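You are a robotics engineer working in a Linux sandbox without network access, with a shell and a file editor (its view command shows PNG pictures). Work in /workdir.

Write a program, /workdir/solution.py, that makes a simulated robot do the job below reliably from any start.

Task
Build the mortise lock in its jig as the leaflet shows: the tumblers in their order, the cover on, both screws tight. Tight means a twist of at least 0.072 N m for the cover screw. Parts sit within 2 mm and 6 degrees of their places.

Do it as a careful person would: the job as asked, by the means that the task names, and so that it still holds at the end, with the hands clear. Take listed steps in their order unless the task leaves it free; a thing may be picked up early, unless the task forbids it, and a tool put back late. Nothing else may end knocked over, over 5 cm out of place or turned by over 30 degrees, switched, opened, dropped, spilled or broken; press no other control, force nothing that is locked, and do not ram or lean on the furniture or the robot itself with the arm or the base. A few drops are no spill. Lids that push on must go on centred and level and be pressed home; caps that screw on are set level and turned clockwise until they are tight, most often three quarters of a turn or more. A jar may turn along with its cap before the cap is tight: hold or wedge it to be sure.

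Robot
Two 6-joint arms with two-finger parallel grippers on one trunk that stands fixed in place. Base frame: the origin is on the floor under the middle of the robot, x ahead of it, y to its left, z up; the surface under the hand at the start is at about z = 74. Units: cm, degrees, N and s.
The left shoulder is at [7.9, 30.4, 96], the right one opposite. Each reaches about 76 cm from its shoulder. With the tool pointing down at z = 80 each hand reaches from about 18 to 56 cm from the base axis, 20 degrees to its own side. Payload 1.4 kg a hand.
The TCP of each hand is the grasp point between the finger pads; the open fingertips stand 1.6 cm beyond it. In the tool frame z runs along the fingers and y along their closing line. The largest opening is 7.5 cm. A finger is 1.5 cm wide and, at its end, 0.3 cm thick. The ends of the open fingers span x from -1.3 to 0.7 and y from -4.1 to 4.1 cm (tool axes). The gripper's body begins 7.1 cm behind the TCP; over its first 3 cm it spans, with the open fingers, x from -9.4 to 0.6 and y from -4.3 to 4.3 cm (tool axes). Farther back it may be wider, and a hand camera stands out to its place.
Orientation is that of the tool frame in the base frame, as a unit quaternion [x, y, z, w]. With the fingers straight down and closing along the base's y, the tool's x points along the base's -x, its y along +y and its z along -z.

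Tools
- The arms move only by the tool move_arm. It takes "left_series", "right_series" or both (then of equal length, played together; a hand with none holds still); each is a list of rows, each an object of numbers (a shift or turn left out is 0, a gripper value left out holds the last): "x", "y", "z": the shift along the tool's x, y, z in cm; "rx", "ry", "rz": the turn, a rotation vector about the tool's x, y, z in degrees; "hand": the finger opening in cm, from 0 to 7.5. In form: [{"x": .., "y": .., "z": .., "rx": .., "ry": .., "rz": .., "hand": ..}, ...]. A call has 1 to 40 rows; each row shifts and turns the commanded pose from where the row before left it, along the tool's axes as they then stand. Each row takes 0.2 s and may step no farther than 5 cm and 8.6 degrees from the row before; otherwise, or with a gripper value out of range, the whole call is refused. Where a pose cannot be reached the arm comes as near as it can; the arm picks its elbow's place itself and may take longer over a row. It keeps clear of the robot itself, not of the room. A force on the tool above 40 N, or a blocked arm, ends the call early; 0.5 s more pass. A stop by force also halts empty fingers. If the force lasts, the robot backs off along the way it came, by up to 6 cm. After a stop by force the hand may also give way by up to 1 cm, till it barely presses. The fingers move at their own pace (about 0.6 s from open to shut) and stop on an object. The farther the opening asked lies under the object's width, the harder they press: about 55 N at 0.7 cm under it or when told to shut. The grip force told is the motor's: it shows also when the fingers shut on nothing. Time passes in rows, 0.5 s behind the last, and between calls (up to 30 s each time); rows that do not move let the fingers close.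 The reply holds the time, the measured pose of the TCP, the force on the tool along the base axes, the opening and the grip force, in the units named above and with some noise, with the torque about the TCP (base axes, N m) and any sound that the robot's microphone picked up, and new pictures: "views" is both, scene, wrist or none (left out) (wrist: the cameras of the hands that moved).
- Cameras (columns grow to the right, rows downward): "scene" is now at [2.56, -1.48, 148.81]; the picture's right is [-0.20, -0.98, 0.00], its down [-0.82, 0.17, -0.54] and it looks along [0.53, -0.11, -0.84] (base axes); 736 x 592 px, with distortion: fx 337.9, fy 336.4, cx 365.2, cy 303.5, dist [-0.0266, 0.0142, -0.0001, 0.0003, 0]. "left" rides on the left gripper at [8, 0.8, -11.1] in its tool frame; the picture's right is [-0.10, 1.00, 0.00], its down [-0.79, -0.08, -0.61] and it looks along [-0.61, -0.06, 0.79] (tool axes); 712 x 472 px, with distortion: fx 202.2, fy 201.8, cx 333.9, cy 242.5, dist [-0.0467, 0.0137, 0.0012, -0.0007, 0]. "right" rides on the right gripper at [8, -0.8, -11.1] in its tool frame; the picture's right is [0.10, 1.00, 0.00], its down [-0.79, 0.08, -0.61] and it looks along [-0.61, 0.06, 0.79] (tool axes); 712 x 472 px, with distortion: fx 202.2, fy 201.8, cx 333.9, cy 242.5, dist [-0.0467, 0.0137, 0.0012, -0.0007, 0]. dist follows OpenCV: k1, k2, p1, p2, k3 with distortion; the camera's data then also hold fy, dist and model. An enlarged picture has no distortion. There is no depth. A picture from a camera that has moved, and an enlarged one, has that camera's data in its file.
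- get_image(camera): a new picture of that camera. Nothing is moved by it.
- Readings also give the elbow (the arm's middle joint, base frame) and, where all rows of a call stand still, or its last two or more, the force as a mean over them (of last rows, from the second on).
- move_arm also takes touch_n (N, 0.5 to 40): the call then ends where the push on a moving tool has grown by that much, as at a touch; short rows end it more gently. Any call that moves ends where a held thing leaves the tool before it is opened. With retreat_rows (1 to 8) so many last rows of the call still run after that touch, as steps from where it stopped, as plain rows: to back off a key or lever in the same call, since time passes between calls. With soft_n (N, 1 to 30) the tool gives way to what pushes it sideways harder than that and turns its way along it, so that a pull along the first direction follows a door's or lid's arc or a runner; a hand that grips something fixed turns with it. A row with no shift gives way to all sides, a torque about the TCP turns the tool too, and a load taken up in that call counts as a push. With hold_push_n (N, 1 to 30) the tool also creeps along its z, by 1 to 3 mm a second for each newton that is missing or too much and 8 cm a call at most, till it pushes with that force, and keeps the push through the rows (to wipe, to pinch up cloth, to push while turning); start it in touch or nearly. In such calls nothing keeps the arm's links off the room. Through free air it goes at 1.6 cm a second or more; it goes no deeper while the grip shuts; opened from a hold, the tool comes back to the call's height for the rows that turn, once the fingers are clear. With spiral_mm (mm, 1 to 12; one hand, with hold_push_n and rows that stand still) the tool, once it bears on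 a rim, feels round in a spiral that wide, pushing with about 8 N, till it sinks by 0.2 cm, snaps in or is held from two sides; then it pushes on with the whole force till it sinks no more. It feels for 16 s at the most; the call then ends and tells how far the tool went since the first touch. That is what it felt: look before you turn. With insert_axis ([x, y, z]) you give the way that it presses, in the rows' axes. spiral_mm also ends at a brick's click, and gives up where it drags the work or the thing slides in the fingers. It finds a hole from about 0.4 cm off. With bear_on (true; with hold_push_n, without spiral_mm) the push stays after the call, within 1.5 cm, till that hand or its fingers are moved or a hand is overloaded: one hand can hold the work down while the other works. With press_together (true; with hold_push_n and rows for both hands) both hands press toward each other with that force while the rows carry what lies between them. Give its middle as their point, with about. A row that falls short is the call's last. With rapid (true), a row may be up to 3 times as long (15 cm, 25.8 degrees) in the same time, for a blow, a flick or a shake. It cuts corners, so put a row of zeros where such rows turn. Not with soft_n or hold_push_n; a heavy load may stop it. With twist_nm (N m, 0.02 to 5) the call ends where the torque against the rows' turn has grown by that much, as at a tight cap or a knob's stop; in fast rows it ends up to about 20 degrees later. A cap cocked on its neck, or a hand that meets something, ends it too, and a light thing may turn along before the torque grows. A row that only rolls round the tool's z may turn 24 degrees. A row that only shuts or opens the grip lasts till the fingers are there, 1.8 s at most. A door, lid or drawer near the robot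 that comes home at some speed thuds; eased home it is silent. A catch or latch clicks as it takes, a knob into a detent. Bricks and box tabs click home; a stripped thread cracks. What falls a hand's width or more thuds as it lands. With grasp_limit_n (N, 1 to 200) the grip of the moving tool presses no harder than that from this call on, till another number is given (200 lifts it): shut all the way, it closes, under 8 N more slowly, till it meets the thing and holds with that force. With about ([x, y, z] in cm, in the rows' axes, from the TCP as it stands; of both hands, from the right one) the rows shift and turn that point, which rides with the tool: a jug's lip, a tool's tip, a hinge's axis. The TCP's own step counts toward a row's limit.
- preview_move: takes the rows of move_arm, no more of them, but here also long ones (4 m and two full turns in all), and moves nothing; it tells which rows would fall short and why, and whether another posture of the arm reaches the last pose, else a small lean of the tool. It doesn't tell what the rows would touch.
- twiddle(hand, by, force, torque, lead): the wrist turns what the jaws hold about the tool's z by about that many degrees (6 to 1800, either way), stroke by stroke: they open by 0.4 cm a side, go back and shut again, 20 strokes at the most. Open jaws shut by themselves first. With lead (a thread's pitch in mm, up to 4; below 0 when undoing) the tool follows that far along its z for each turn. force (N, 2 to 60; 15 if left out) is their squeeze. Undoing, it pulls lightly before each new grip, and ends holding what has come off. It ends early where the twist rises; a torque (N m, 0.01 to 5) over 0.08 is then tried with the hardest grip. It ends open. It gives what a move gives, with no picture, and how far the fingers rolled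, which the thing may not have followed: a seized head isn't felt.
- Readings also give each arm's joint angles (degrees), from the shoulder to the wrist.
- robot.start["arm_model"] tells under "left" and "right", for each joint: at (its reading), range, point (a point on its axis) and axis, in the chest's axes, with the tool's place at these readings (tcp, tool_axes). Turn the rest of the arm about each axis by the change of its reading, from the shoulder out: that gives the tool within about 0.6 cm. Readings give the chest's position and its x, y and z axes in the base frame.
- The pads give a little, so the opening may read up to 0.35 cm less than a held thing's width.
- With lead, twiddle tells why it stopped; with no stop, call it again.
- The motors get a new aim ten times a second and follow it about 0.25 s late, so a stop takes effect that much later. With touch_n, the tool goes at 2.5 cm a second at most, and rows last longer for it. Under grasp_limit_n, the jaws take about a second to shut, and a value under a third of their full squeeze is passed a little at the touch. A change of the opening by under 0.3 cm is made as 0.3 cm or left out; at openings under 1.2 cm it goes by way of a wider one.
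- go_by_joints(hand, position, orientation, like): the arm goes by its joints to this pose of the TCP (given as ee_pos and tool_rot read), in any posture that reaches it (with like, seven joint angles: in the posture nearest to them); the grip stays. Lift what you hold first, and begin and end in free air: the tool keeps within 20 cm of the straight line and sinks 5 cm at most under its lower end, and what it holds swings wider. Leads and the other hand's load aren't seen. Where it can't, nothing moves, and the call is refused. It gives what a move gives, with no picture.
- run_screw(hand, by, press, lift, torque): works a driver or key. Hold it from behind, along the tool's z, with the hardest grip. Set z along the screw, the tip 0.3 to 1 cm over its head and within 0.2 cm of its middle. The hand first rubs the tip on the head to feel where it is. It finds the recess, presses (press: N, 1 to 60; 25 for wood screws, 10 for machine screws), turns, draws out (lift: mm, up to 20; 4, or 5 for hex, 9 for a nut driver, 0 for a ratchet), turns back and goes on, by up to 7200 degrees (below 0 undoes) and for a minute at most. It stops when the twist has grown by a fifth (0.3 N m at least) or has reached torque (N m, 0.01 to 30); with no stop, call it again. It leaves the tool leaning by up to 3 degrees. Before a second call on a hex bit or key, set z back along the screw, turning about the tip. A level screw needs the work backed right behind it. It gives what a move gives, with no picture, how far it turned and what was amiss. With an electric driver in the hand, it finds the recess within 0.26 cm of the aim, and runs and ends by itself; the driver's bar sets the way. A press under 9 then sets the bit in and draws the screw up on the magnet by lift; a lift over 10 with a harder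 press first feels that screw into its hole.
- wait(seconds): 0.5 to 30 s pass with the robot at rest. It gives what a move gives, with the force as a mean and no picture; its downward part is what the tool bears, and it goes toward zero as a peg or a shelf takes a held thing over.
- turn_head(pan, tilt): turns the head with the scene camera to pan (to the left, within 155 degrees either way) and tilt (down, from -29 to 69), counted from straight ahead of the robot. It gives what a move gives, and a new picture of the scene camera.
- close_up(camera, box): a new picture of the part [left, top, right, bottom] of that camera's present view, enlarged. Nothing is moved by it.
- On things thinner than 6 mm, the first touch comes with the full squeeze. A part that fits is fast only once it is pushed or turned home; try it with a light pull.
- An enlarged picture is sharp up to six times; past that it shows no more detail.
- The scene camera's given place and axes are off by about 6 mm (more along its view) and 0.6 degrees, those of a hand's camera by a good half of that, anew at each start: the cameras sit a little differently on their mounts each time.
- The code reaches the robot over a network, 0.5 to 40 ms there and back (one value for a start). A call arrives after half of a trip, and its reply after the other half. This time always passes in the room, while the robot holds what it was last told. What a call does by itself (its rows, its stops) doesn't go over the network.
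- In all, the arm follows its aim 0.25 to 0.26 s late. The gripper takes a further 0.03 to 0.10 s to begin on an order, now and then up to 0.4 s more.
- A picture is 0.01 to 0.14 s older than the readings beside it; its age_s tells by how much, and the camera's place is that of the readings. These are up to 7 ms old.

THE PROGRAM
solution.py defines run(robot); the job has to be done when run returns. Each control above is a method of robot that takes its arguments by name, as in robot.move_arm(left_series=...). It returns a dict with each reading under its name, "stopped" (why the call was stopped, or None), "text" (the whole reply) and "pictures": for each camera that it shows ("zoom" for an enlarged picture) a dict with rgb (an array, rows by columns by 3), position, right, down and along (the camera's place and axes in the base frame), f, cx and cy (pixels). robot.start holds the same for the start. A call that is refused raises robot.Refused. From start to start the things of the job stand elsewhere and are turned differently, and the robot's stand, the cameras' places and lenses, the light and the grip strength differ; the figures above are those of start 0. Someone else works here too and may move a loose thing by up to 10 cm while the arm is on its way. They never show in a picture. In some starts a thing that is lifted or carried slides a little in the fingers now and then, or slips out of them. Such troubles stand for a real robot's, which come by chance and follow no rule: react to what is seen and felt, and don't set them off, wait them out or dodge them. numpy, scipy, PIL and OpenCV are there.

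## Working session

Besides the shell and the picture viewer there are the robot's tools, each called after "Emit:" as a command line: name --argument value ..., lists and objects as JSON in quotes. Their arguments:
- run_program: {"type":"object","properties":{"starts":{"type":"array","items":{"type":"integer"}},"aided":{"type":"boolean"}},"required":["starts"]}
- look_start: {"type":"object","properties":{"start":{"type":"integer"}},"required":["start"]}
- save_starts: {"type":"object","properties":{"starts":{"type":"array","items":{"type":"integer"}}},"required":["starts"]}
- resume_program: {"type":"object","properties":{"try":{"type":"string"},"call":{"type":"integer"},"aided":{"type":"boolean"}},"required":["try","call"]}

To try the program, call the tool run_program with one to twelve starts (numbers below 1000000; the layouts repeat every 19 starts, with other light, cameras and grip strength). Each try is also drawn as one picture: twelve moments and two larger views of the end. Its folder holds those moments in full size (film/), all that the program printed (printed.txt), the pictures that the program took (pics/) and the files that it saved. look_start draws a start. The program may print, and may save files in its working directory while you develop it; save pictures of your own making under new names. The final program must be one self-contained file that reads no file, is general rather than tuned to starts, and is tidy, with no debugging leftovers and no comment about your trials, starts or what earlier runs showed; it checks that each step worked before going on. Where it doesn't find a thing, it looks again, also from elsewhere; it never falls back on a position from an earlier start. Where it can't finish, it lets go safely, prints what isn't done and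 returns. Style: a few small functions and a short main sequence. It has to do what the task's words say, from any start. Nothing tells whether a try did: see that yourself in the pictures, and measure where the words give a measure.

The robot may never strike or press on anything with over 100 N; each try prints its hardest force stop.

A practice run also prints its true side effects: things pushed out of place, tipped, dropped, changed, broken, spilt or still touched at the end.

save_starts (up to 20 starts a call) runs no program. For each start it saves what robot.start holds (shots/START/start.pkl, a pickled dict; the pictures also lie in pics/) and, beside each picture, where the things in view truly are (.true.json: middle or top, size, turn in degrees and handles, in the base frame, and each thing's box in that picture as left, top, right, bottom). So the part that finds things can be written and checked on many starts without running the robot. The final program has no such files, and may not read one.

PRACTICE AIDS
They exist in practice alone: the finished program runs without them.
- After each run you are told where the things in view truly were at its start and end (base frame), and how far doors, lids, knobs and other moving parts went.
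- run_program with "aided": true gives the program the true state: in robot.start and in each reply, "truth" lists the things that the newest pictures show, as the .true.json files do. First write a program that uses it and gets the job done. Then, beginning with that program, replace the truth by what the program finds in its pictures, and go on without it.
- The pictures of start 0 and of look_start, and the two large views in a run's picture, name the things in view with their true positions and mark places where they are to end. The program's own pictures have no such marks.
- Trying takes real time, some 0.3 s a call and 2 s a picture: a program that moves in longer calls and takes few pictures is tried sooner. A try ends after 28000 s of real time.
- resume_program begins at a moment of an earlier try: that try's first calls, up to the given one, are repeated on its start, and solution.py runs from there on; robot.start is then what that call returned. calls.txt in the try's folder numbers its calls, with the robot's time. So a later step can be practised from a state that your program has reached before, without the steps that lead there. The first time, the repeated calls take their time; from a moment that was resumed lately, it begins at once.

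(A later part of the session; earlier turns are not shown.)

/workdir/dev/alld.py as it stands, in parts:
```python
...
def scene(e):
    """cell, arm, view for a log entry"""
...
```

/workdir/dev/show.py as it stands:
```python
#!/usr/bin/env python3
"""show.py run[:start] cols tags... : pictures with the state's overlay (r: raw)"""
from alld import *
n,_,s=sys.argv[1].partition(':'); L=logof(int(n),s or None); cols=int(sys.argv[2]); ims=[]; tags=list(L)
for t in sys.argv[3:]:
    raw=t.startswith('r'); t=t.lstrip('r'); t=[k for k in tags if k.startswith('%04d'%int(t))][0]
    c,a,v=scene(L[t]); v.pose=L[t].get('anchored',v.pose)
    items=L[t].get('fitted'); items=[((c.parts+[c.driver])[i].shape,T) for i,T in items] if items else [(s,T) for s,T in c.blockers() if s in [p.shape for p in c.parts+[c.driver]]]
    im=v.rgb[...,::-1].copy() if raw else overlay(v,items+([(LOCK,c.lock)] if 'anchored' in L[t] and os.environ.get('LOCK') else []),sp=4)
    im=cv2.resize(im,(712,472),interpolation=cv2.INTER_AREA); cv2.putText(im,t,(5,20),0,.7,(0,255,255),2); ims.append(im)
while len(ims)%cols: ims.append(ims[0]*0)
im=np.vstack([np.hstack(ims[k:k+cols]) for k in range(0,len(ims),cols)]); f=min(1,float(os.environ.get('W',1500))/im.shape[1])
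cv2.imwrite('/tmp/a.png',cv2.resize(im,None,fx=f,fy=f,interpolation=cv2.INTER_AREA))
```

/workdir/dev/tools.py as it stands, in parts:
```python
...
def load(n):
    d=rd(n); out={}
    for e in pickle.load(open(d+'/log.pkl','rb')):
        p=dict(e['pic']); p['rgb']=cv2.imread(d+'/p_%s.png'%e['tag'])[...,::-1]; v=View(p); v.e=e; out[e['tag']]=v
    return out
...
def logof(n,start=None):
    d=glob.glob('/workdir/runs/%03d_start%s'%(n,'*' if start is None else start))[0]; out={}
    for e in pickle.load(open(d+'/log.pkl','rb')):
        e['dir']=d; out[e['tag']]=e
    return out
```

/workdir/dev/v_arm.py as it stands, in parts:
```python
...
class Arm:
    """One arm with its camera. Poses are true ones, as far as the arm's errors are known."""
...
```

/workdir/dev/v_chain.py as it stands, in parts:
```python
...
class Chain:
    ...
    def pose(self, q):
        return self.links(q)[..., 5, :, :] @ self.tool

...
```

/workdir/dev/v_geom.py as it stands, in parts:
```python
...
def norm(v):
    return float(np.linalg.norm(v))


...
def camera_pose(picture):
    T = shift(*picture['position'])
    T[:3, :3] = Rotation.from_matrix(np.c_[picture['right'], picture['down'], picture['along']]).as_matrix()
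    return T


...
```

Emit:
run_program --starts '[57,59,61,62,63,64]'

```text
start 57: the program ran to its end; ended at 1366 s after 740 calls; force stops 0; side effects: none; picture: runs/048_start57/film.png
truly, at the start (base frame, cm): latch bolt middle [51.6, 31.4, 74.8], turned -113.0 degrees; bolt spring middle [43.0, 10.1, 75.1], turned -90.0 degrees; spindle follower middle [32.8, 8.9, 75.6], turned 60.0 degrees; return rocker middle [50.9, 7.3, 74.7], turned 31.0 degrees; throw cam middle [38.7, 6.2, 75.2], turned -104.0 degrees; clutch motor middle [33.7, -2.1, 74.7], turned 178.0 degrees; deadbolt middle [51.2, -64.0, 74.8], turned -40.0 degrees; brass tumbler middle [33.0, -39.8, 75.4], turned -92.0 degrees; black tumbler middle [32.8, -45.3, 75.4], turned -92.0 degrees; steel tumbler middle [33.2, -34.3, 75.4], turned -92.0 degrees; bolt switch middle [29.7, -57.1, 74.7], turned -27.0 degrees; mortise cover middle [29.0, -20.2, 76.1], turned 73.0 degrees; cover screw middle [26.8, -37.0, 74.6], turned -178.0 degrees; cover screw middle [45.1, -39.7, 74.8], turned -82.0 degrees; bolt parts board middle [37.2, -41.5, 74.8], turned -92.0 degrees; latch parts board middle [38.5, 12.5, 74.5], turned -90.0 degrees
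truly, at the end (base frame, cm): latch bolt middle [43.0, -9.2, 75.8], turned -90.0 degrees; bolt spring middle [48.6, -9.2, 75.7], turned -89.0 degrees; spindle follower middle [46.4, -12.2, 75.9], turned -89.0 degrees; return rocker middle [48.8, -15.1, 75.8], turned -90.0 degrees; throw cam middle [43.0, -16.5, 75.8], turned -90.0 degrees; clutch motor middle [42.8, -12.9, 75.7], turned -90.0 degrees; deadbolt middle [43.8, -19.6, 75.8], turned -90.0 degrees; brass tumbler middle [45.8, -19.6, 75.5], turned -91.0 degrees; steel tumbler middle [45.8, -19.6, 76.1], turned -90.0 degrees; mortise cover middle [45.5, -15.0, 77.4], turned -90.0 degrees; cover screw middle [49.3, -22.8, 76.4], turned 107.0 degrees; bolt parts board middle [37.2, -41.5, 74.8], turned -92.0 degrees
truly, parts that move: way bar (green end pushed in: it drives in; red: o slides from -5 (shut) to 5 (open) mm: 5 at the start, 5 to 5 on the way, 5 at the end; electric cross screwdriver shaft turns from 0 (shut) to 360 (open) degrees: 0 at the start, 0 to 0 on the way, 0 at the end
setback: the follower does not go in
The lock is built.

start 59: the program ran to its end; ended at 2122 s after 1160 calls; force stops 0; side effects: mortise tools power is still touched; picture: runs/048_start59/film.png
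truly, at the start (base frame, cm): latch bolt middle [60.7, 17.6, 75.2], turned 1.0 degrees; bolt spring middle [55.0, 22.2, 75.1], turned -83.0 degrees; spindle follower middle [44.4, 5.0, 75.1], turned 41.0 degrees; return rocker middle [53.9, 30.4, 75.2], turned -171.0 degrees; throw cam middle [34.2, 26.2, 74.7], turned -21.0 degrees; clutch motor middle [35.6, 19.4, 74.7], turned 64.0 degrees; deadbolt middle [56.3, -27.8, 75.2], turned 42.0 degrees; brass tumbler middle [45.8, -33.5, 75.4], turned -86.0 degrees; black tumbler middle [46.2, -39.0, 75.4], turned -86.0 degrees; steel tumbler middle [45.4, -28.0, 75.4], turned -86.0 degrees; bolt switch middle [36.5, -42.3, 74.7], turned 22.0 degrees; mortise cover middle [39.0, -9.9, 76.2], turned 99.0 degrees; cover screw middle [58.1, -37.3, 74.9], turned 115.0 degrees; cover plate rest middle [39.1, -8.6, 74.7], turned -88.0 degrees; latch parts board middle [50.3, 24.0, 74.5], turned -83.0 degrees; mortise case middle [55.3, -5.0, 76.0], turned -90.0 degrees
truly, at the end (base frame, cm): latch bolt middle [53.0, 0.8, 75.8], turned -90.0 degrees; spindle follower middle [56.4, -2.2, 75.9], turned -89.0 degrees; throw cam middle [53.1, -6.5, 75.8], turned -90.0 degrees; clutch motor middle [52.8, -2.8, 75.7], turned -90.0 degrees; deadbolt middle [54.0, -9.6, 75.8], turned -91.0 degrees; brass tumbler middle [55.8, -9.6, 75.5], turned -90.0 degrees; black tumbler middle [55.8, -9.6, 75.8], turned -89.0 degrees; steel tumbler middle [55.8, -9.6, 76.1], turned -88.0 degrees; bolt switch middle [54.3, -12.4, 75.7], turned -90.0 degrees; mortise cover middle [55.5, -5.0, 77.4], turned -90.0 degrees; cover screw middle [51.7, 2.9, 76.4], turned -98.0 degrees; electric cross screwdriver middle [66.9, -31.9, 96.0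], turned -44.0 degrees; way bar (green end pushed in: it drives in; red: o middle [66.1, -33.1, 91.2], slid to 0.5 (shut -0.5, open 0.5); electric cross screwdriver shaft middle [66.0, -33.6, 85.8], turned to -35216.0 degrees (shut 0.0, open 360.0); cross screwdriver middle [70.6, -38.4, 84.1], turned -51.0 degrees; cover plate rest middle [39.1, -8.6, 74.7], turned -88.0 degrees
truly, parts that move: way bar (green end pushed in: it drives in; red: o slides from -5 (shut) to 5 (open) mm: 5 at the start, 5 to 5 on the way, 5 at the end; electric cross screwdriver shaft turns from 0 (shut) to 360 (open) degrees: 0 at the start, -35216.1 to 0 on the way, -35216 at the end
setback: the switch does not go in
setback: the left camera has lost the lock
setback: the right screw cannot be reached
setback: the right screw cannot be reached
setback: the right screw cannot be reached
setback: the right screw cannot be reached
setback: the bit is not to be seen
setback: the bit is not to be seen
setback: the bit is not to be seen
setback: the right screw does not get tight
setback: the driver does not go into its rack
Giving up: the driver does not go into its rack

start 61: the program ran to its end; ended at 1739 s after 964 calls; force stops 0; side effects: mortise tools power is still touched; picture: runs/048_start61/film.png
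truly, at the start (base frame, cm): latch bolt middle [37.1, 40.4, 74.8], turned 39.0 degrees; bolt spring middle [48.0, 20.1, 75.1], turned -90.0 degrees; spindle follower middle [65.9, 6.4, 75.1], turned 168.0 degrees; return rocker middle [34.8, -17.8, 74.7], turned 54.0 degrees; throw cam middle [49.4, 23.6, 75.2], turned 164.0 degrees; clutch motor middle [40.6, -15.7, 74.7], turned 140.0 degrees; deadbolt middle [53.7, -31.3, 75.2], turned 1.0 degrees; brass tumbler middle [40.9, -34.2, 75.4], turned -89.0 degrees; black tumbler middle [41.0, -39.7, 75.4], turned -89.0 degrees; steel tumbler middle [40.8, -28.7, 75.4], turned -89.0 degrees; bolt switch middle [32.1, -32.0, 74.7], turned -131.0 degrees; mortise cover middle [35.3, 0.5, 76.2], turned -94.0 degrees; cover screw middle [38.2, -25.3, 74.9], turned -108.0 degrees; cover screw middle [28.4, -19.5, 74.3], turned -172.0 degrees; bolt parts board middle [45.3, -35.6, 74.8], turned -89.0 degrees; cover plate rest middle [36.5, -5.0, 74.7], turned -90.0 degrees
truly, at the end (base frame, cm): latch bolt middle [48.0, 0.8, 75.8], turned -90.0 degrees; bolt spring middle [53.7, 0.8, 75.7], turned -90.0 degrees; return rocker middle [53.9, -5.1, 75.8], turned -92.0 degrees; clutch motor middle [33.9, -48.4, 74.9], turned 161.0 degrees; deadbolt middle [48.9, -9.6, 75.8], turned -90.0 degrees; brass tumbler middle [50.9, -9.6, 75.5], turned -88.0 degrees; black tumbler middle [50.9, -9.6, 75.8], turned -88.0 degrees; steel tumbler middle [50.9, -9.6, 76.1], turned -89.0 degrees; mortise cover middle [50.5, -5.0, 77.4], turned -90.0 degrees; cover screw middle [41.1, 3.7, 74.3], turned 122.0 degrees; cover screw middle [47.1, 3.0, 76.6], turned -140.0 degrees; electric cross screwdriver middle [64.2, -26.6, 97.8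], turned 14.0 degrees; way bar (green end pushed in: it drives in; red: o middle [64.5, -27.1, 92.8], slid to 0.5 (shut -0.5, open 0.5); latch parts board middle [42.4, 22.5, 74.5], turned -90.0 degrees; electric cross screwdriver shaft middle [64.7, -26.7, 87.4], turned to -2490.5 degrees (shut 0.0, open 360.0); cross screwdriver middle [60.4, -34.5, 84.1], turned -112.0 degrees
truly, parts that move: way bar (green end pushed in: it drives in; red: o slides from -5 (shut) to 5 (open) mm: 5 at the start, 5 to 5 on the way, 5 at the end; electric cross screwdriver shaft turns from 0 (shut) to 360 (open) degrees: -80 at the start, -2490.6 to -80 on the way, -2490.5 at the end
setback: the way of the right arm is blocked
setback: the motor is not to be seen
setback: the motor is not where it was
setback: the motor is not to be seen
setback: the way of the right arm is blocked
setback: the fingers did not close on the deadbolt
setback: the deadbolt does not sit right
setback: the deadbolt is not where it was
setback: the brass tumbler does not go in
setback: the left screw does not sit right
setback: the left screw is not where it was
setback: the left screw does not go in
setback: the left screw does not go in
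setback: the right screw is not where it was
setback: the fingers did not close on the right screw
setback: the right screw is not where it was
setback: the fingers did not close on the right screw

start 62: the program ran to its end; ended at 1838 s after 968 calls; force stops 0; side effects: mortise tools power is still touched; picture: runs/048_start62/film.png
truly, at the start (base frame, cm): latch bolt middle [58.3, 9.7, 74.8], turned -19.0 degrees; bolt spring middle [48.0, 15.1, 75.1], turned -90.0 degrees; spindle follower middle [58.2, 31.0, 75.1], turned 50.0 degrees; return rocker middle [54.4, 20.6, 75.1], turned 155.0 degrees; throw cam middle [36.5, 9.1, 75.2], turned -71.0 degrees; clutch motor middle [31.4, 6.1, 74.7], turned -39.0 degrees; deadbolt middle [34.5, -43.3, 75.1], turned -4.0 degrees; brass tumbler middle [41.0, -37.0, 75.4], turned -91.0 degrees; black tumbler middle [40.9, -42.5, 75.4], turned -91.0 degrees; steel tumbler middle [41.1, -31.5, 75.4], turned -91.0 degrees; bolt switch middle [47.0, -57.5, 74.7], turned -104.0 degrees; mortise cover middle [36.9, -9.1, 76.2], turned 89.0 degrees; cover screw middle [35.0, -32.5, 74.6], turned 141.0 degrees; cover screw middle [60.6, -21.7, 74.3], turned -110.0 degrees; bolt parts board middle [45.3, -38.6, 74.8], turned -91.0 degrees; cover plate rest middle [37.3, -6.1, 74.7], turned -92.0 degrees
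truly, at the end (base frame, cm): latch bolt middle [48.0, -4.3, 75.8], turned -90.0 degrees; bolt spring middle [53.4, -4.2, 75.7], turned -90.0 degrees; spindle follower middle [51.4, -7.3, 75.9], turned -89.0 degrees; return rocker middle [54.4, 20.6, 75.1], turned 155.0 degrees; throw cam middle [48.1, -11.5, 75.8], turned -90.0 degrees; clutch motor middle [47.7, -7.9, 75.7], turned -90.0 degrees; deadbolt middle [48.9, -14.6, 75.8], turned -90.0 degrees; brass tumbler middle [50.8, -14.6, 75.5], turned -90.0 degrees; steel tumbler middle [50.8, -14.7, 76.1], turned -89.0 degrees; mortise cover middle [50.5, -10.1, 77.4], turned -90.0 degrees; cover screw middle [46.6, -2.1, 76.4], turned 119.0 degrees; electric cross screwdriver middle [49.4, 15.9, 91.1], turned -19.0 degrees; way bar (green end pushed in: it drives in; red: o middle [49.1, 15.3, 86.1], slid to 0.5 (shut -0.5, open 0.5); latch parts board middle [43.5, 17.5, 74.5], turned -90.0 degrees; electric cross screwdriver shaft middle [49.2, 15.8, 80.7], turned to -10706.0 degrees (shut 0.0, open 360.0); mortise lock leaflet middle [74.6, -0.1, 87.3], turned -87.0 degrees
truly, parts that move: electric cross screwdriver shaft turns from 0 (shut) to 360 (open) degrees: 0 at the start, -10706 to 0 on the way, -10706 at the end; way bar (green end pushed in: it drives in; red: o slides from -5 (shut) to 5 (open) mm: 5 at the start, 5 to 5 on the way, 5 at the end
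setback: the left arm cannot reach there
setback: the left arm cannot reach there
setback: the spring is not where it was
setback: the spring is not to be seen
setback: the rocker is not where it was
setback: the rocker is not where it was
setback: the rocker is not where it was
setback: the rocker is not where it was
setback: the right screw is not where it was
setback: the right screw is not where it was
setback: the right screw is not where it was
setback: the right screw is not where it was
setback: the left camera has lost the lock
setback: the left camera has lost the lock
setback: the left camera has lost the lock
setback: the left camera has lost the lock
setback: the left camera has lost the lock
Giving up: the left camera has lost the lock

start 63: the program ran to its end; ended at 1512 s after 840 calls; force stops 0; side effects: mortise tools power is still touched; picture: runs/048_start63/film.png
truly, at the start (base frame, cm): latch bolt middle [31.9, 52.4, 74.8], turned -171.0 degrees; bolt spring middle [43.0, 30.1, 75.1], turned -90.0 degrees; spindle follower middle [41.8, 25.5, 75.6], turned -52.0 degrees; return rocker middle [52.5, 32.4, 74.7], turned 14.0 degrees; throw cam middle [26.5, 19.1, 74.7], turned -50.0 degrees; clutch motor middle [45.5, 35.7, 75.2], turned 31.0 degrees; deadbolt middle [48.4, -21.0, 75.2], turned 1.0 degrees; brass tumbler middle [35.4, -27.6, 75.4], turned -82.0 degrees; black tumbler middle [36.1, -33.0, 75.4], turned -82.0 degrees; steel tumbler middle [34.6, -22.1, 75.4], turned -82.0 degrees; bolt switch middle [33.2, -41.6, 75.0], turned 37.0 degrees; mortise cover middle [29.1, 2.0, 76.2], turned -87.0 degrees; cover screw middle [48.9, -39.3, 74.6], turned -132.0 degrees; cover screw middle [43.0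, -25.8, 74.8], turned 23.0 degrees; cover plate rest middle [29.1, 2.0, 74.7], turned -87.0 degrees; mortise case middle [45.3, 5.0, 76.0], turned -90.0 degrees
truly, at the end (base frame, cm): latch bolt middle [43.1, 10.8, 75.8], turned -91.0 degrees; bolt spring middle [48.8, 10.7, 75.6], turned -90.0 degrees; spindle follower middle [46.5, 7.8, 75.9], turned -90.0 degrees; return rocker middle [48.9, 4.9, 75.8], turned -89.0 degrees; throw cam middle [43.1, 3.5, 75.8], turned -91.0 degrees; clutch motor middle [42.8, 7.2, 75.7], turned -91.0 degrees; deadbolt middle [43.9, 0.4, 75.8], turned -91.0 degrees; brass tumbler middle [45.9, 0.3, 75.5], turned -89.0 degrees; black tumbler middle [45.9, 0.3, 75.8], turned -88.0 degrees; steel tumbler middle [45.9, 0.4, 76.1], turned -90.0 degrees; bolt switch middle [44.3, -2.4, 75.7], turned -90.0 degrees; mortise cover middle [45.5, 5.0, 77.4], turned -90.0 degrees; cover screw middle [41.7, 12.9, 76.4], turned 119.0 degrees; cover screw middle [49.3, -2.8, 76.4], turned 119.0 degrees; electric cross screwdriver middle [49.6, -2.6, 94.5], turned -7.0 degrees; way bar (green end pushed in: it drives in; red: o middle [49.5, -3.2, 89.5], slid to 0.5 (shut -0.5, open 0.5)
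truly, parts that move: way bar (green end pushed in: it drives in; red: o slides from -5 (shut) to 5 (open) mm: 5 at the start, 5 to 5 on the way, 5 at the end
setback: the way of the left arm is blocked
setback: the bit is not to be seen
setback: the left camera has lost the lock
setback: the way of the left arm is blocked
setback: the way of the right arm is blocked
setback: the way of the right arm is blocked
Giving up: the way of the right arm is blocked

start 64: the program ran to its end; ended at 1221 s after 668 calls; force stops 0; side effects: none; picture: runs/048_start64/film.png
truly, at the start (base frame, cm): latch bolt middle [61.3, 26.9, 74.8], turned 165.0 degrees; bolt spring middle [48.0, 20.1, 75.1], turned -90.0 degrees; spindle follower middle [31.9, 24.2, 75.1], turned 69.0 degrees; return rocker middle [39.2, 42.2, 74.7], turned -121.0 degrees; throw cam middle [54.4, 38.9, 74.7], turned -45.0 degrees; clutch motor middle [30.0, 9.3, 74.7], turned 163.0 degrees; deadbolt middle [52.7, -26.9, 75.2], turned -170.0 degrees; brass tumbler middle [38.7, -31.5, 75.4], turned -90.0 degrees; black tumbler middle [38.7, -37.0, 75.4], turned -90.0 degrees; steel tumbler middle [38.7, -26.0, 75.4], turned -90.0 degrees; bolt switch middle [38.7, -48.6, 74.7], turned 166.0 degrees; mortise cover middle [36.9, -6.0, 76.2], turned 88.0 degrees; cover screw middle [48.4, -49.2, 74.3], turned 88.0 degrees; cover screw middle [51.5, -48.2, 74.3], turned -146.0 degrees; cover plate rest middle [36.7, -3.2, 74.7], turned -88.0 degrees; mortise case middle [50.4, -5.0, 76.0], turned -90.0 degrees
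truly, at the end (base frame, cm): latch bolt middle [48.0, 0.8, 75.8], turned -91.0 degrees; bolt spring middle [53.4, 0.7, 75.6], turned -90.0 degrees; spindle follower middle [51.4, -2.2, 75.9], turned -90.0 degrees; return rocker middle [53.8, -5.1, 75.8], turned -90.0 degrees; throw cam middle [48.1, -6.5, 75.8], turned -90.0 degrees; clutch motor middle [47.8, -2.8, 75.7], turned -89.0 degrees; deadbolt middle [48.8, -9.6, 75.8], turned -90.0 degrees; brass tumbler middle [50.8, -9.6, 75.5], turned -92.0 degrees; steel tumbler middle [50.8, -9.6, 76.1], turned -91.0 degrees; mortise cover middle [50.5, -5.0, 77.4], turned -90.0 degrees
truly, parts that move: way bar (green end pushed in: it drives in; red: o slides from -5 (shut) to 5 (open) mm: 5 at the start, 5 to 5 on the way, 5 at the end; electric cross screwdriver shaft turns from 0 (shut) to 360 (open) degrees: 0 at the start, 0 to 0 on the way, 0 at the end
setback: the right screw is not where it was
The lock is built.
```

```bash
cd /workdir/dev; ls /workdir/runs | tail -7; for s in 57 64; do echo "--- $s"; ./lg 048_start$s | sed -n '/===== driver/,$p'; done; cat /workdir/runs/048_start64/printed.txt; ls /workdir/runs/048_start64 | grep -v '^p_'
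```

```text
047_start45
048_start57
048_start59
048_start61
048_start62
048_start63
048_start64
--- 57
675 ===== driver
682 grip 0 4.17 55.3
693 post_observer h-90 t60 [14. 24. 14.] own [-13. 2. 22.]
694 settle 68,37,149
696 post_observer h49 t-16 [-6. 15. 28.] own [-13. 3. 22.]
697 screw [-3.81 7.89 .84 1.37 -1.34 -.03]
700 settle 8,19,34 18,3,42 8,8,29
701 drive True [-.17 .02 -1.24] [-.67 1.29 1.3 ] [-.5, -1.1, 12.1]
705 settle 29,66,168 36,19,124
707 post_observer h-89 t59 [14. 25. 14.] own [-12. 2. 22.]
708 screw [-3.81 7.9 .33 .4 -1.35 -.04]
711 post_observer h-71 t60 [5. 28. 14.] own [-13. 2. 22.]
713 settle 78,35,119 44,2,128
715 post_observer h-10 t61 [-23. 21. 8.] own [-12. 2. 22.]
716 screw [3.79 -7.92 .84 -3.46 .34 -.14]
718 settle 21,13,33 11,-0,34
719 drive True [-.06 .04 -1.07] [-.11 1.21 1.92] [-1.9, -.4, 12.3]
723 settle 0,6,137 77,31,159
725 post_observer h-69 t59 [5. 29. 13.] own [-12. 2. 22.]
726 screw [3.8 -7.89 .3 -1.18 .29 -.02]
731 settle 6,-2,47
732 rack [.17 -.09 4.74]
737 grip 7.5 7.48 .1
740 ===== end
--- 64
596 ===== driver
603 grip 0 4.19 59.4
613 post_observer h-70 t60 [4. 28. 14.] own [-12. -1. 21.]
615 settle 65,12,132 20,27,118
617 post_observer h49 t-14 [-13. 10. 28.] own [-12. -1. 21.]
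618 screw [-3.81 7.9 .89 -.66 .1 -.11]
621 settle -15,3,26 55,17,69 -0,9,23
622 drive True [-.12 -.23 -1.29] [-1.63 1.14 1.93] [-2.5, -1.7, 13.6]
627 settle 8,11,241 18,4,93 37,45,141
629 post_observer h-69 t44 [7. 28. 13.] own [-12. -. 21.]
630 screw [-3.79 7.89 .36 -.06 .21 .05]
633 post_observer h-70 t60 [5. 28. 15.] own [-12. 2. 21.]
636 settle 53,42,126 16,-9,109 39,32,126
638 post_observer h-10 t60 [-23. 20. 7.] own [-12. 2. 21.]
639 screw [3.8 -7.91 .85 -3.54 .49 -.08]
640 settle 23,9,47
641 drive True [.12 -.12 -1.16] [-1.14 1.04 2.13] [-2.5, -.6, 13.2]
646 settle 3,12,87 59,18,170 43,20,140
648 post_observer h-90 t60 [-. 29. 15.] own [-12. 2. 21.]
649 screw [3.8 -7.86 .3 -.49 .02 -.03]
659 settle 5,-0,87 15,1,9 -3,-6,74 52,-5,96 -2,13,15 -14,-24,45
660 rack [.41 .07 4.72]
665 grip 7.5 7.47 .1
668 ===== end
setback: the right screw is not where it was
The lock is built.
calls.txt
film
film.png
log.pkl
log.txt
pics
printed.txt
solution.py
start.pkl
```

```bash
cd /workdir/dev; for s in 57 59 61 62 63 64; do echo "--- $s"; ./lg 048_start$s | grep 'Setback\|STOPPED\|SKIPPED\|Error' | sed 's/ < <lambda>.*persist:[0-9]*//' | cut -c1-170; done
```

```text
--- 57
248 put_in:1409 < fetch_and_fit:1553 Setback('the follower does not go in')
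--- 59
129 put_in:1409 < fetch_and_fit:1553 Setback('the switch does not go in')
687 watch:1342 < sight_load:1354 < put_in:1407 < fetch_and_fit:1553 Setback('the left camera has lost the lock')
763 choose_move:1213 < approach:1245 < fetch_and_fit:1550 Setback('the right screw cannot be reached')
763 choose_move:1213 < approach:1245 < fetch_and_fit:1550 Setback('the right screw cannot be reached')
763 choose_move:1213 < approach:1245 < fetch_and_fit:1550 Setback('the right screw cannot be reached')
763 choose_move:1213 < approach:1245 < fetch_and_fit:1550 Setback('the right screw cannot be reached')
763 SKIPPED right screw
805 sight_bit:1482 < tighten:1498 < drive_screws:1564 Setback('the bit is not to be seen')
863 sight_bit:1482 < tighten:1498 < drive_screws:1564 Setback('the bit is not to be seen')
914 sight_bit:1482 < tighten:1498 < drive_screws:1564 Setback('the bit is not to be seen')
1044 tighten:1509 < drive_screws:1564 Setback('the right screw does not get tight')
1160 put_driver_back:1532 < free_hands:1586 < persist:1595 Setback('the driver does not go into its rack')
--- 61
79 STOPPED move_arm stopped in row 34 (right hand): the held thing left the tool; the commanded pose is now the measured one
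79 follow:650 < glide:669 < travel:1027 < put_down:1385 < fetch_and_fit:1554 Setback('the way of the right arm is blocked')
92 fetch_and_fit:1549 Setback('the motor is not to be seen')
107 approach:1254 < fetch_and_fit:1550 Setback('the motor is not where it was')
117 fetch_and_fit:1549 Setback('the motor is not to be seen')
117 SKIPPED motor
315 STOPPED move_arm stopped in row 6 (right hand): the arm was blocked (forearm on something outside); the commanded pose is now the measured one
315 follow:650 < settle:696 < settle:1704 < grasp:1276 < fetch_and_fit:1551 Setback('the way of the right arm is blocked')
330 grasp:1286 < fetch_and_fit:1551 Setback('the fingers did not close on the deadbolt')
405 check_seated:1419 < put_in:1411 < fetch_and_fit:1553 Setback('the deadbolt does not sit right')
410 approach:1254 < fetch_and_fit:1550 Setback('the deadbolt is not where it was')
410 SKIPPED deadbolt
481 put_in:1409 < fetch_and_fit:1553 Setback('the brass tumbler does not go in')
639 check_seated:1419 < put_in:1411 < fetch_and_fit:1553 Setback('the left screw does not sit right')
643 approach:1254 < fetch_and_fit:1550 Setback('the left screw is not where it was')
783 put_in:1409 < fetch_and_fit:1553 Setback('the left screw does not go in')
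891 put_in:1409 < fetch_and_fit:1553 Setback('the left screw does not go in')
891 SKIPPED left screw
906 approach:1254 < fetch_and_fit:1550 Setback('the right screw is not where it was')
920 grasp:1286 < fetch_and_fit:1551 Setback('the fingers did not close on the right screw')
936 approach:1254 < fetch_and_fit:1550 Setback('the right screw is not where it was')
950 grasp:1286 < fetch_and_fit:1551 Setback('the fingers did not close on the right screw')
950 SKIPPED right screw
964 apply:27 < bit_at:1492 < tighten:1493 < drive_screws:1564 < run:1615 TypeError("'NoneType' object is not subscriptable")
--- 62
224 reach:674 < settle:696 < settle:1704 < try_entry:1367 < <genexpr>:1408 < put_in:1408 < fetch_and_fit:1553 Setback('the left arm cannot reach there')
278 reach:674 < move:679 < let_go:1381 < put_in:1410 < fetch_and_fit:1553 Setback('the left arm cannot reach there')
282 approach:1254 < fetch_and_fit:1550 Setback('the spring is not where it was')
292 fetch_and_fit:1549 Setback('the spring is not to be seen')
292 SKIPPED spring
378 approach:1254 < fetch_and_fit:1550 Setback('the rocker is not where it was')
388 approach:1254 < fetch_and_fit:1550 Setback('the rocker is not where it was')
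398 approach:1254 < fetch_and_fit:1550 Setback('the rocker is not where it was')
408 approach:1254 < fetch_and_fit:1550 Setback('the rocker is not where it was')
408 SKIPPED rocker
689 approach:1254 < fetch_and_fit:1550 Setback('the right screw is not where it was')
704 approach:1254 < fetch_and_fit:1550 Setback('the right screw is not where it was')
718 approach:1254 < fetch_and_fit:1550 Setback('the right screw is not where it was')
732 approach:1254 < fetch_and_fit:1550 Setback('the right screw is not where it was')
732 SKIPPED right screw
812 watch:1342 < sight_bit:1477 < tighten:1498 < drive_screws:1564 Setback('the left camera has lost the lock')
847 watch:1342 < sight_bit:1477 < tighten:1498 < drive_screws:1564 Setback('the left camera has lost the lock')
898 watch:1342 < sight_bit:1477 < tighten:1498 < drive_screws:1564 Setback('the left camera has lost the lock')
934 watch:1342 < sight_bit:1477 < tighten:1498 < drive_screws:1564 Setback('the left camera has lost the lock')
968 watch:1342 < sight_bit:1477 < tighten:1498 < drive_screws:1564 Setback('the left camera has lost the lock')
--- 63
343 follow:650 < glide:669 < post_observer:1332 < put_in:1406 < fetch_and_fit:1553 Setback('the way of the left arm is blocked')
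666 sight_bit:1482 < tighten:1498 < drive_screws:1564 Setback('the bit is not to be seen')
711 watch:1342 < sight_bit:1479 < tighten:1498 < drive_screws:1564 Setback('the left camera has lost the lock')
769 follow:650 < glide:669 < post_observer:1332 < sight_bit:1478 < tighten:1498 < drive_screws:1564 Setback('the way of the left arm is blocked')
799 follow:650 < glide:669 < travel:1027 < tighten:1493 < drive_screws:1564 Setback('the way of the right arm is blocked')
840 follow:650 < settle:696 < settle:1704 < tighten:1503 < drive_screws:1564 Setback('the way of the right arm is blocked')
--- 64
521 approach:1254 < fetch_and_fit:1550 Setback('the right screw is not where it was')
```

```bash
cd /workdir/dev; ls -l --time-style=full-iso /workdir/runs/048_start*/start.pkl /workdir/runs/048_start*/film.png | awk '{print $7,$9}'; for s in 57 59 61 62 63 64; do tail -1 /workdir/runs/048_start$s/log.txt; done; ./lg 048_start63 xxx | sed -n '/===== driver/,$p' | cut -c1-150 | head -90
```

```text
00:00:00.000000000 /workdir/runs/048_start57/film.png
17:25:39.575590046 /workdir/runs/048_start57/start.pkl
00:00:00.000000000 /workdir/runs/048_start59/film.png
17:25:19.759647178 /workdir/runs/048_start59/start.pkl
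00:00:00.000000000 /workdir/runs/048_start61/film.png
17:25:19.994640588 /workdir/runs/048_start61/start.pkl
00:00:00.000000000 /workdir/runs/048_start62/film.png
17:25:19.887038688 /workdir/runs/048_start62/start.pkl
00:00:00.000000000 /workdir/runs/048_start63/film.png
17:25:19.781537732 /workdir/runs/048_start63/start.pkl
00:00:00.000000000 /workdir/runs/048_start64/film.png
17:25:43.243019031 /workdir/runs/048_start64/start.pkl
[740 2572s] ===== end
[1160 5329s] ===== end
[964 5473s] ===== end
[968 3888s] ===== end
[840 2846s] ===== end
[668 2201s] ===== end
617 ===== driver
619 refine 0619r q .79 [-.44 -.17 -.17 .07 -.42 -.06]
621 refine 0621r q .78 [-.37 .26 .06 -.73 1.67 .95]
624 grip 0 4.18 51.1
631 refine 0631r q .81 [.33 .06 -.19 .8 -2.21 .54]
634 post_observer h50 t-16 [-5. 12. 22.] own [-1. -13. 18.]
635 settle 17,5,120
636 lock 0636l q .72 [.03 .13 .26 .61 -.49 .18]
637 post_observer h-69 t60 [4. 23. 12.] own [-. -13. 19.]
638 lock 0638l q .75 [-.06 .16 -.2 .22 .25 .31]
638 refine 0636l,0638l q .82 [-.34 -.07 .1 -1.29 .16 -.9 ]
638 refine 0636l,0638l q .67 [-.03 -.01 .13 -.44 -.66 -.04]
638 refine 0636l,0638l q .80 [-.02 .02 .03 .03 .22 -.16]
638 screw [-3.83 7.92 .88 .03 .22 -.16]
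648 settle 21,7,16 -9,27,39 18,-2,45 -18,-8,1 25,17,59 1,19,13 15,5,71 8,23,41 13,-5,35 -28,-15,-2
649 drive True [-.43 -.05 -1.32] [-.5 1.49 1.35] [-1.3, -3.4, 13.2]
654 settle -22,-16,122 52,53,182 26,43,139
655 lock 0655l q .79 [.02 -.08 .17 -.11 -.18 -.54]
657 post_observer h89 t-15 [-14. . 22.] own [ . -13. 18.]
658 lock 0658l q .72 [.07 .18 -.29 .08 .3 .17]
658 refine 0655l,0658l q .82 [-.06 .01 -.14 -.42 -.47 .19]
658 refine 0655l,0658l q .83 [. .01 -.04 -.31 .12 -.03]
658 refine 0655l,0658l q .57 [-.09 . -.14 .04 -3.26 -.07]
658 screw [-3.8 7.91 .36 -.31 .12 -.03]
661 post_observer h71 t-15 [-9. 10. 22.] own [ . -13. 18.]
663 settle 15,47,156 22,32,108
664 lock 0664l q .79 [.05 -.02 .02 -.39 -.48 .04]
665 post_observer h50 t30 [-26. -4. 19.] own [ . -13. 18.]
666 lock 0666l q .77 [-.22 -.27 .07 -.61 -.17 -.11]
666 refine 0664l,0666l q .47 [-.58 .7 .71 3.42 -1.79 .02]
666 sight_bit:1482 < tighten:1498 < drive_screws:1564 < <lambda>:1615 < persist:1596 Setback('the bit is not to be seen')
667 grip 0 4.18 51.3
669 refine 0669r q .77 [.84 -.08 -.3 2.07 -5.42 2.26]
669 refine rack q .83 [-.88 -.23 -. -.52 -.41 1.9 ]
672 settle -10,-25,27 15,15,70
673 rack [.21 .02 4.66]
678 grip 7.5 7.49 .1
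681 refine 0681r q .78 [.01 .02 -.27 .24 1.17 -1.41]
683 refine 0683r q .75 [-.22 .21 .36 -1.32 3.02 -.46]
686 grip 0 4.18 50.4
693 refine 0693r q .73 [.06 .03 .04 .23 -.82 .01]
696 post_observer h-11 t15 [-11. 19. 24.] own [-. -13. 20.]
697 settle 53,17,143
698 lock 0698l q .80 [.19 -.04 .28 -.37 -.16 .1 ]
699 post_observer h50 t30 [-25. -4. 19.] own [-. -13. 20.]
700 lock 0700l q .78 [-.02 -.16 .04 -.57 -.25 -.01]
700 refine 0698l,0700l q .71 [-.14 .87 .19 2.02 -.81 .05]
700 refine 0698l,0700l q .83 [-. .06 .46 -1.31 -.76 .06]
700 refine 0698l,0700l q .82 [-. .06 .02 -1.36 -.92 .05]
700 screw [3.81 -7.86 .86 -1.31 -.76 .06]
703 settle 2,16,49 9,-13,27 12,3,37
704 drive True [-.24 .03 -.78] [.16 1.13 1.01] [-2.4, -3.5, 14.0]
708 settle 25,8,228 38,11,124
709 lock 0709l q .79 [.12 -.32 .14 -.57 -.4 .18]
710 post_observer h-49 t29 [-. 26. 20.] own [ . -14. 20.]
711 lock 0711l q .20 [.21 .07 -.1 -.02 -.41 .51]
711 watch:1342 < sight_bit:1479 < tighten:1498 < drive_screws:1564 < <lambda>:1615 < persist:1596 Setback('the left camera has lost the lock')
712 grip 0 4.18 51.0
714 refine 0714r q .58 [-.3 -.33 .19 .37 -.01 2.2 ]
714 refine rack q .78 [-.04 -.03 -.01 -.1 .18 .09]
720 settle 9,-3,107 -6,-10,17 -17,8,-1 37,10,130 20,4,80
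721 rack [2.36 .32 7.22]
726 settle -15,-36,68 29,-5,100 16,14,63
727 rack [1.46 .3 7.23]
731 settle -5,-14,71 25,4,77
732 rack [1.33 .31 7.24]
736 settle -17,-21,65 13,-9,64
737 rack [.09 -.32 5.72]
741 settle -4,11,42 -1,5,56
742 rack [.3 .01 4.68]
747 grip 7.5 7.49 .1
750 refine 0750r q .85 [.3 -.17 -.12 .84 -1.69 11.59]
752 refine 0752r q .82 [.25 .18 -.2 -.52 .93 .86]
755 grip 0 4.18 50.9
762 refine 0762r q .81 [.08 .08 . 1.23 -1.37 -.31]
765 post_observer h-10 t14 [-11. 19. 23.] own [-. -13. 20.]
767 settle 74,21,158 34,21,128
768 lock 0768l q .79 [.11 .17 .28 -.16 -.64 .28]
769 follow:650 < glide:669 < post_observer:1332 < sight_bit:1478 < tighten:1498 < drive_screws:1564 < <lambda>:1615 < persist:1596 Setback('the way of
770 grip 0 4.18 51.1
772 refine 0772r q .80 [-.12 -.06 .15 -.19 .59 -.35]
772 refine rack q .83 [-.07 .07 -.01 .21 .03 .71]
777 settle -7,11,91 40,-23,26 -9,11,87 19,-3,65
778 rack [.19 .22 4.16]
783 grip 7.5 7.49 .0
786 refine 0786r q .79 [.1 .06 -.34 -.43 1.31 .95]
788 refine 0788r q .76 [-.24 .15 .42 -1.46 2.76 .46]
791 grip 0 4.18 50.7
798 refine 0798r q .73 [.03 -.03 .05 .2 -.65 .13]
799 follow:650 < glide:669 < travel:1027 < tighten:1493 < drive_screws:1564 < <lambda>:1615 < persist:1596 Setback('the way of the right arm is blocke
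```

```bash
cd /workdir/dev; LOCK=1 W=1500 ./show.py 48:63 3 636 638 664 666 709 711; grep -n "meet" /workdir/runs/048_start63/calls.txt | head -3; sed -n '343p;769p' /workdir/runs/048_start63/calls.txt | cut -c1-200
```

```text
343 635.4 s move_arm
769 1400.3 s move_arm
```

View /tmp/a.png

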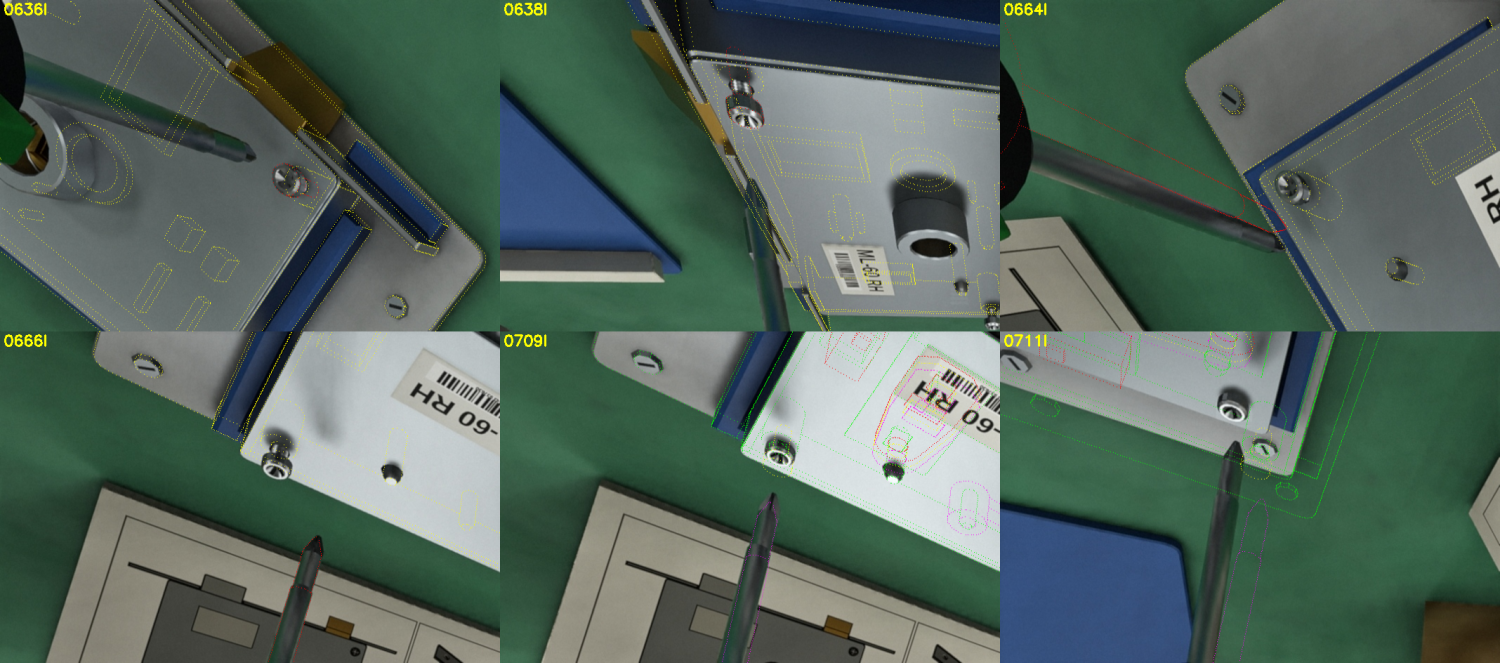

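```bash
cd /workdir/dev; ls /workdir/runs/048_start63/pics | wc -l; ls /workdir/runs/048_start63/pics | tail -4; cat > t12.py <<'EOF'
from alld import *
import json
for s in '57 59 61 62 63 64'.split():
    L=logof(48,s); d='/workdir/runs/048_start%s/pics/'%s; out=[];n=0
    for t,e in L.items():
        if t[-1] in 'lr' and t[0]=='0' or t[0]=='1' and t[-1] in 'lr':
            f=glob.glob(d+'%03d_*.json'%int(t[:4]))
            if not f: continue
            j=json.load(open(f[0])); 
            if n==0: c,a,v=scene(e); arms=c.arms; eyes=[inv(x.chain.pose(Arm(c.robot,x.side).q))@camera_pose(x.lens) for x in arms]
            n+=1; k=t[-1]=='r'
            P=arms[k].chain.pose(e['state']['arms'][k]['q'])@eyes[k]
            dd=norm(P[:3,3]-j['position'])
            if dd>.15: out.append('%s %.2f'%(t,dd))
    print(s,n,out)
EOF
python3 t12.py
```

```text
480
894_zoom.json
894_zoom.png
896_zoom.json
896_zoom.png
57 63 ['0016l 8.79', '0018l 9.35', '0036r 22.66', '0040r 26.43', '0044r 18.85', '0052r 45.79', '0055r 17.00', '0064r 50.86', '0069r 0.77', '0073l 22.34', '0080l 10.78', '0084r 18.14', '0089r 38.61', '0101l 49.55', '0114l 26.04', '0119l 27.02', '0151r 26.04', '0200l 22.85', '0205r 23.19', '0217l 23.99', '0236r 2.78', '0265r 61.81', '0270l 23.93', '0274r 6.25', '0275l 0.23', '0305l 17.20', '0314l 17.33', '0324r 9.58', '0340r 82.38', '0348r 32.22', '0356r 20.23', '0364r 61.12', '0381l 81.68', '0385l 30.40', '0389l 30.38', '0406r 23.53', '0423r 14.55', '0424l 12.04', '0428r 33.72', '0431r 41.28', '0436r 41.87', '0450r 24.14', '0455r 29.08', '0468l 32.87', '0487r 8.72', '0496l 40.21', '0511l 58.91', '0525l 12.91', '0530l 12.91', '0534l 48.51', '0559r 81.42', '0585r 38.00', '0620l 35.45', '0624l 35.97', '0643r 46.59', '0662r 50.03', '0670l 26.44', '0675l 25.66', '0679r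 49.47', '0695l 67.85', '0716l 22.28']
59 62 ['0016l 10.71', '0019l 6.22', '0027l 14.21', '0042r 16.78', '0047r 10.63', '0060l 37.92', '0077r 24.22', '0083r 23.26', '0087l 24.95', '0106r 1.60', '0107l 0.18', '0123r 24.30', '0128l 25.34', '0148r 60.80', '0152l 22.94', '0206r 19.85', '0234l 21.37', '0239l 22.02', '0244r 28.34', '0259r 46.24', '0279l 28.67', '0293l 8.36', '0312l 37.58', '0323l 37.49', '0327l 12.84', '0328r 6.19', '0340l 31.77', '0350r 41.84', '0361r 41.78', '0371l 31.15', '0390r 39.71', '0393r 25.63', '0435r 51.21', '0439l 29.72', '0447l 30.72', '0454r 58.07', '0463l 58.96', '0471l 79.47', '0487r 32.87', '0491r 33.20', '0496r 33.94', '0504r 5.86', '0511r 2.44', '0512l 0.24', '0516r 33.32', '0532r 0.90', '0533l 0.39', '0536l 12.54', '0555l 61.32', '0646r 0.25', '0673r 37.73', '0723l 62.05', '0739r 34.40', '0757r 20.08', '0765r 54.11', '0840l 4.03', '0842l 0.48', '0853l 36.54', '0861l 12.74', '0912l 23.40', '0948l 47.47']
61 98 ['0016l 9.22', '0018l 10.34', '0023l 20.21', '0027l 21.62', '0030r 14.06', '0038r 16.90', '0040r 9.93', '0052r 26.61', '0064l 61.80', '0068r 1.01', '0078r 40.43', '0103r 76.88', '0104r 76.88', '0106r 77.57', '0107r 77.57', '0119l 80.73', '0128r 71.87', '0131l 70.93', '0132r 71.87', '0138r 55.97', '0144l 30.56', '0148r 27.65', '0152l 2.89', '0166l 20.81', '0170r 32.12', '0178l 20.31', '0224l 8.49', '0233r 85.47', '0255l 28.70', '0263l 28.43', '0267r 34.92', '0287r 38.77', '0311l 43.01', '0332r 38.99', '0345r 8.05', '0346l 6.92', '0353r 38.84', '0368l 61.92', '0383r 32.81', '0400l 32.93', '0405l 32.13', '0410r 2.76', '0422l 29.96', '0444r 5.66', '0445l 6.99', '0449l 29.66', '0463r 30.16', '0467r 29.52', '0490r 80.77', '0505l 30.08', '0509l 29.44', '0512r 0.71', '0513l 0.37', '0517r 1.78', '0518l 0.37', '0543l 80.55', '0552r 22.28', '0556r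 4.02', '0557l 4.88', '0561l 25.71', '0575r 14.00', '0582r 14.56', '0588l 18.91', '0606r 37.79', '0613r 25.34', '0617r 13.08', '0618l 17.32', '0634l 28.22', '0642r 16.66', '0656l 18.65', '0660r 34.61', '0670r 46.26', '0691l 22.85', '0696l 81.97', '0697r 59.65', '0708r 38.56', '0728r 22.46', '0741l 38.90', '0745l 1.52', '0746r 0.16', '0757r 37.06', '0781l 40.45', '0792l 20.58', '0807r 38.57', '0814l 36.21', '0825l 1.73', '0826r 0.33', '0877r 38.42', '0898l 20.95', '0903l 18.83', '0904l 46.53', '0908l 45.93', '0936l 35.46', '0939l 12.02', '0952r 64.51', '0954r 50.30']
62 67 ['0016l 11.10', '0031r 32.28', '0039r 17.04', '0045r 61.90', '0083r 22.25', '0099r 19.76', '0140r 66.76', '0152l 32.33', '0168l 89.57', '0181l 25.60', '0217r 32.15', '0259l 32.31', '0281r 3.04', '0282r 32.18', '0314l 12.87', '0315r 23.46', '0320r 21.23', '0323r 70.32', '0380l 9.94', '0384l 10.22', '0394l 57.47', '0398l 60.10', '0406l 24.08', '0410r 30.49', '0418r 87.53', '0422l 23.72', '0427l 23.80', '0438l 6.39', '0442r 25.25', '0451r 53.79', '0453r 52.94', '0466l 64.49', '0470r 29.51', '0485r 7.77', '0502l 29.64', '0509r 20.12', '0515r 29.47', '0520r 30.04', '0648r 14.75', '0662r 14.78', '0682l 54.09', '0685l 30.25', '0686l 28.26', '0689l 30.82', '0694l 28.93', '0703l 30.18', '0712l 27.77', '0717l 34.43', '0718l 30.56', '0723l 37.49', '0728l 31.34', '0729l 31.81', '0731l 4.36', '0732l 4.33', '0734r 64.33', '0751l 17.53', '0753l 30.32', '0768l 35.53', '0770l 13.64', '0785l 22.98', '0803l 66.52', '0843r 67.77', '0890r 8.33', '0902r 11.14', '0938r 3.64']
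63 55 ['0016l 8.83', '0018l 24.26', '0023l 24.98', '0027l 18.79', '0030r 35.73', '0033r 18.30', '0039r 14.95', '0041r 12.41', '0044r 15.54', '0049r 48.36', '0076r 3.01', '0081r 2.67', '0094l 23.92', '0095r 44.16', '0101l 20.93', '0116l 4.62', '0121l 28.06', '0132r 75.61', '0141l 46.84', '0145r 28.71', '0159l 19.55', '0167l 1.30', '0188l 33.48', '0192l 10.65', '0193r 15.98', '0195l 17.07', '0219l 45.44', '0231l 33.09', '0243l 39.58', '0252l 28.54', '0292r 30.81', '0296l 2.17', '0297r 0.16', '0304r 21.59', '0320l 23.82', '0335r 17.98', '0372r 3.40', '0373l 12.94', '0381r 32.01', '0393l 47.46', '0412r 62.17', '0420r 62.65', '0423l 26.52', '0438l 27.09', '0443l 26.48', '0453r 25.93', '0470l 26.28', '0534r 41.39', '0555r 31.44', '0612l 31.72', '0631r 26.63', '0768l 45.29']
64 61 ['0016l 9.39', '0018l 15.64', '0023l 2.54', '0027l 14.41', '0030r 14.17', '0038r 16.99', '0040r 11.27', '0047r 47.85', '0059l 65.21', '0068l 65.46', '0073l 40.94', '0092r 55.14', '0100l 22.41', '0106r 34.02', '0111r 34.15', '0118l 34.17', '0132l 31.76', '0148l 37.33', '0197l 6.59', '0198r 4.99', '0229l 38.84', '0234l 39.02', '0268r 42.72', '0297l 11.80', '0298r 4.19', '0308l 83.71', '0319l 32.47', '0335r 37.62', '0339l 35.79', '0382l 44.95', '0398r 48.65', '0403r 25.71', '0408l 40.85', '0411r 25.31', '0419r 25.29', '0424r 0.50', '0425l 3.09', '0434r 47.57', '0441l 56.30', '0446r 30.09', '0451r 0.32', '0468l 38.88', '0479l 59.22', '0485r 41.84', '0505r 20.55', '0514r 29.70', '0518r 37.67', '0554r 41.42', '0562r 20.69', '0563l 12.36', '0568l 31.91', '0573r 80.17', '0574l 81.68', '0579r 80.49', '0580l 81.68', '0600r 31.39', '0618l 29.49', '0630l 16.76', '0647l 29.30', '0649l 55.55']
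```

```bash
cd /workdir/dev; cat > t12.py <<'EOF'
from alld import *
import json
for s in '57 59 61 62 63 64'.split():
    L=logof(48,s); d='/workdir/runs/048_start%s/pics/'%s; out=[]
    J=[json.load(open(f)) for f in sorted(glob.glob(d+'*_zoom.json'),key=lambda f:int(f.split('/')[-1].split('_')[0]))]; J=[j for j in J if j['position'][2]<140]
    E=[(t,e) for t,e in L.items() if t[0] in '01' and t[-1] in 'lr']
    c,a,v=scene(E[0][1]); arms=c.arms; eyes=[inv(x.chain.pose(Arm(c.robot,x.side).q))@camera_pose(x.lens) for x in arms]
    D=[]
    for (t,e),j in zip(E,J):
        k=t[-1]=='r'; P=arms[k].chain.pose(e['state']['arms'][k]['q'])@eyes[k]
        D.append(norm(P[:3,3]-j['position']))
        if D[-1]>.2: out.append('%s %.2f'%(t,D[-1]))
    print(s,len(E),len(J),'median %.2f 90%% %.2f'%(np.median(D),np.percentile(D,90)),out[:12])
print(J[0].keys())
EOF
python3 t12.py
```

```text
57 219 219 median 0.08 90% 0.16 ['0228l 0.21', '0233l 0.22', '0237l 0.25', '0241l 0.25', '0247l 0.30', '0620l 0.21', '0633l 0.20']
59 261 261 median 0.08 90% 0.30 ['0101l 0.21', '0107l 0.23', '0113l 0.25', '0119l 0.29', '0124l 0.30', '0128l 0.32', '0324r 0.33', '0328r 0.37', '0333r 0.45', '0338r 0.49', '0463l 0.21', '0467l 0.24']
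61 283 283 median 0.08 90% 0.26 ['0055r 0.23', '0145r 0.23', '0148r 0.24', '0153r 0.26', '0233r 0.22', '0238r 0.23', '0373l 0.22', '0378l 0.23', '0384l 0.25', '0389l 0.27', '0400l 0.30', '0405l 0.31']
62 262 262 median 0.07 90% 0.16 ['0095r 0.26', '0217r 0.20', '0224r 0.22', '0481l 0.21', '0486l 0.22', '0497l 0.25', '0502l 0.26', '0512l 0.29', '0516l 0.29', '0521l 0.31', '0526l 0.31', '0577l 0.23']
63 228 228 median 0.11 90% 0.21 ['0122r 0.22', '0127r 0.24', '0132r 0.25', '0211r 0.26', '0216r 0.27', '0241r 0.21', '0273r 0.20', '0284r 0.31', '0292r 0.34', '0297r 0.37', '0302r 0.38', '0396l 0.21']
64 205 205 median 0.07 90% 0.22 ['0035r 0.20', '0092r 0.26', '0097r 0.30', '0101r 0.31', '0106r 0.35', '0111r 0.37', '0119r 0.42', '0124r 0.43', '0198r 0.22', '0203r 0.23', '0256r 0.21', '0262r 0.23']
dict_keys(['position', 'right', 'down', 'along', 'f', 'cx', 'cy', 'age_s'])
```

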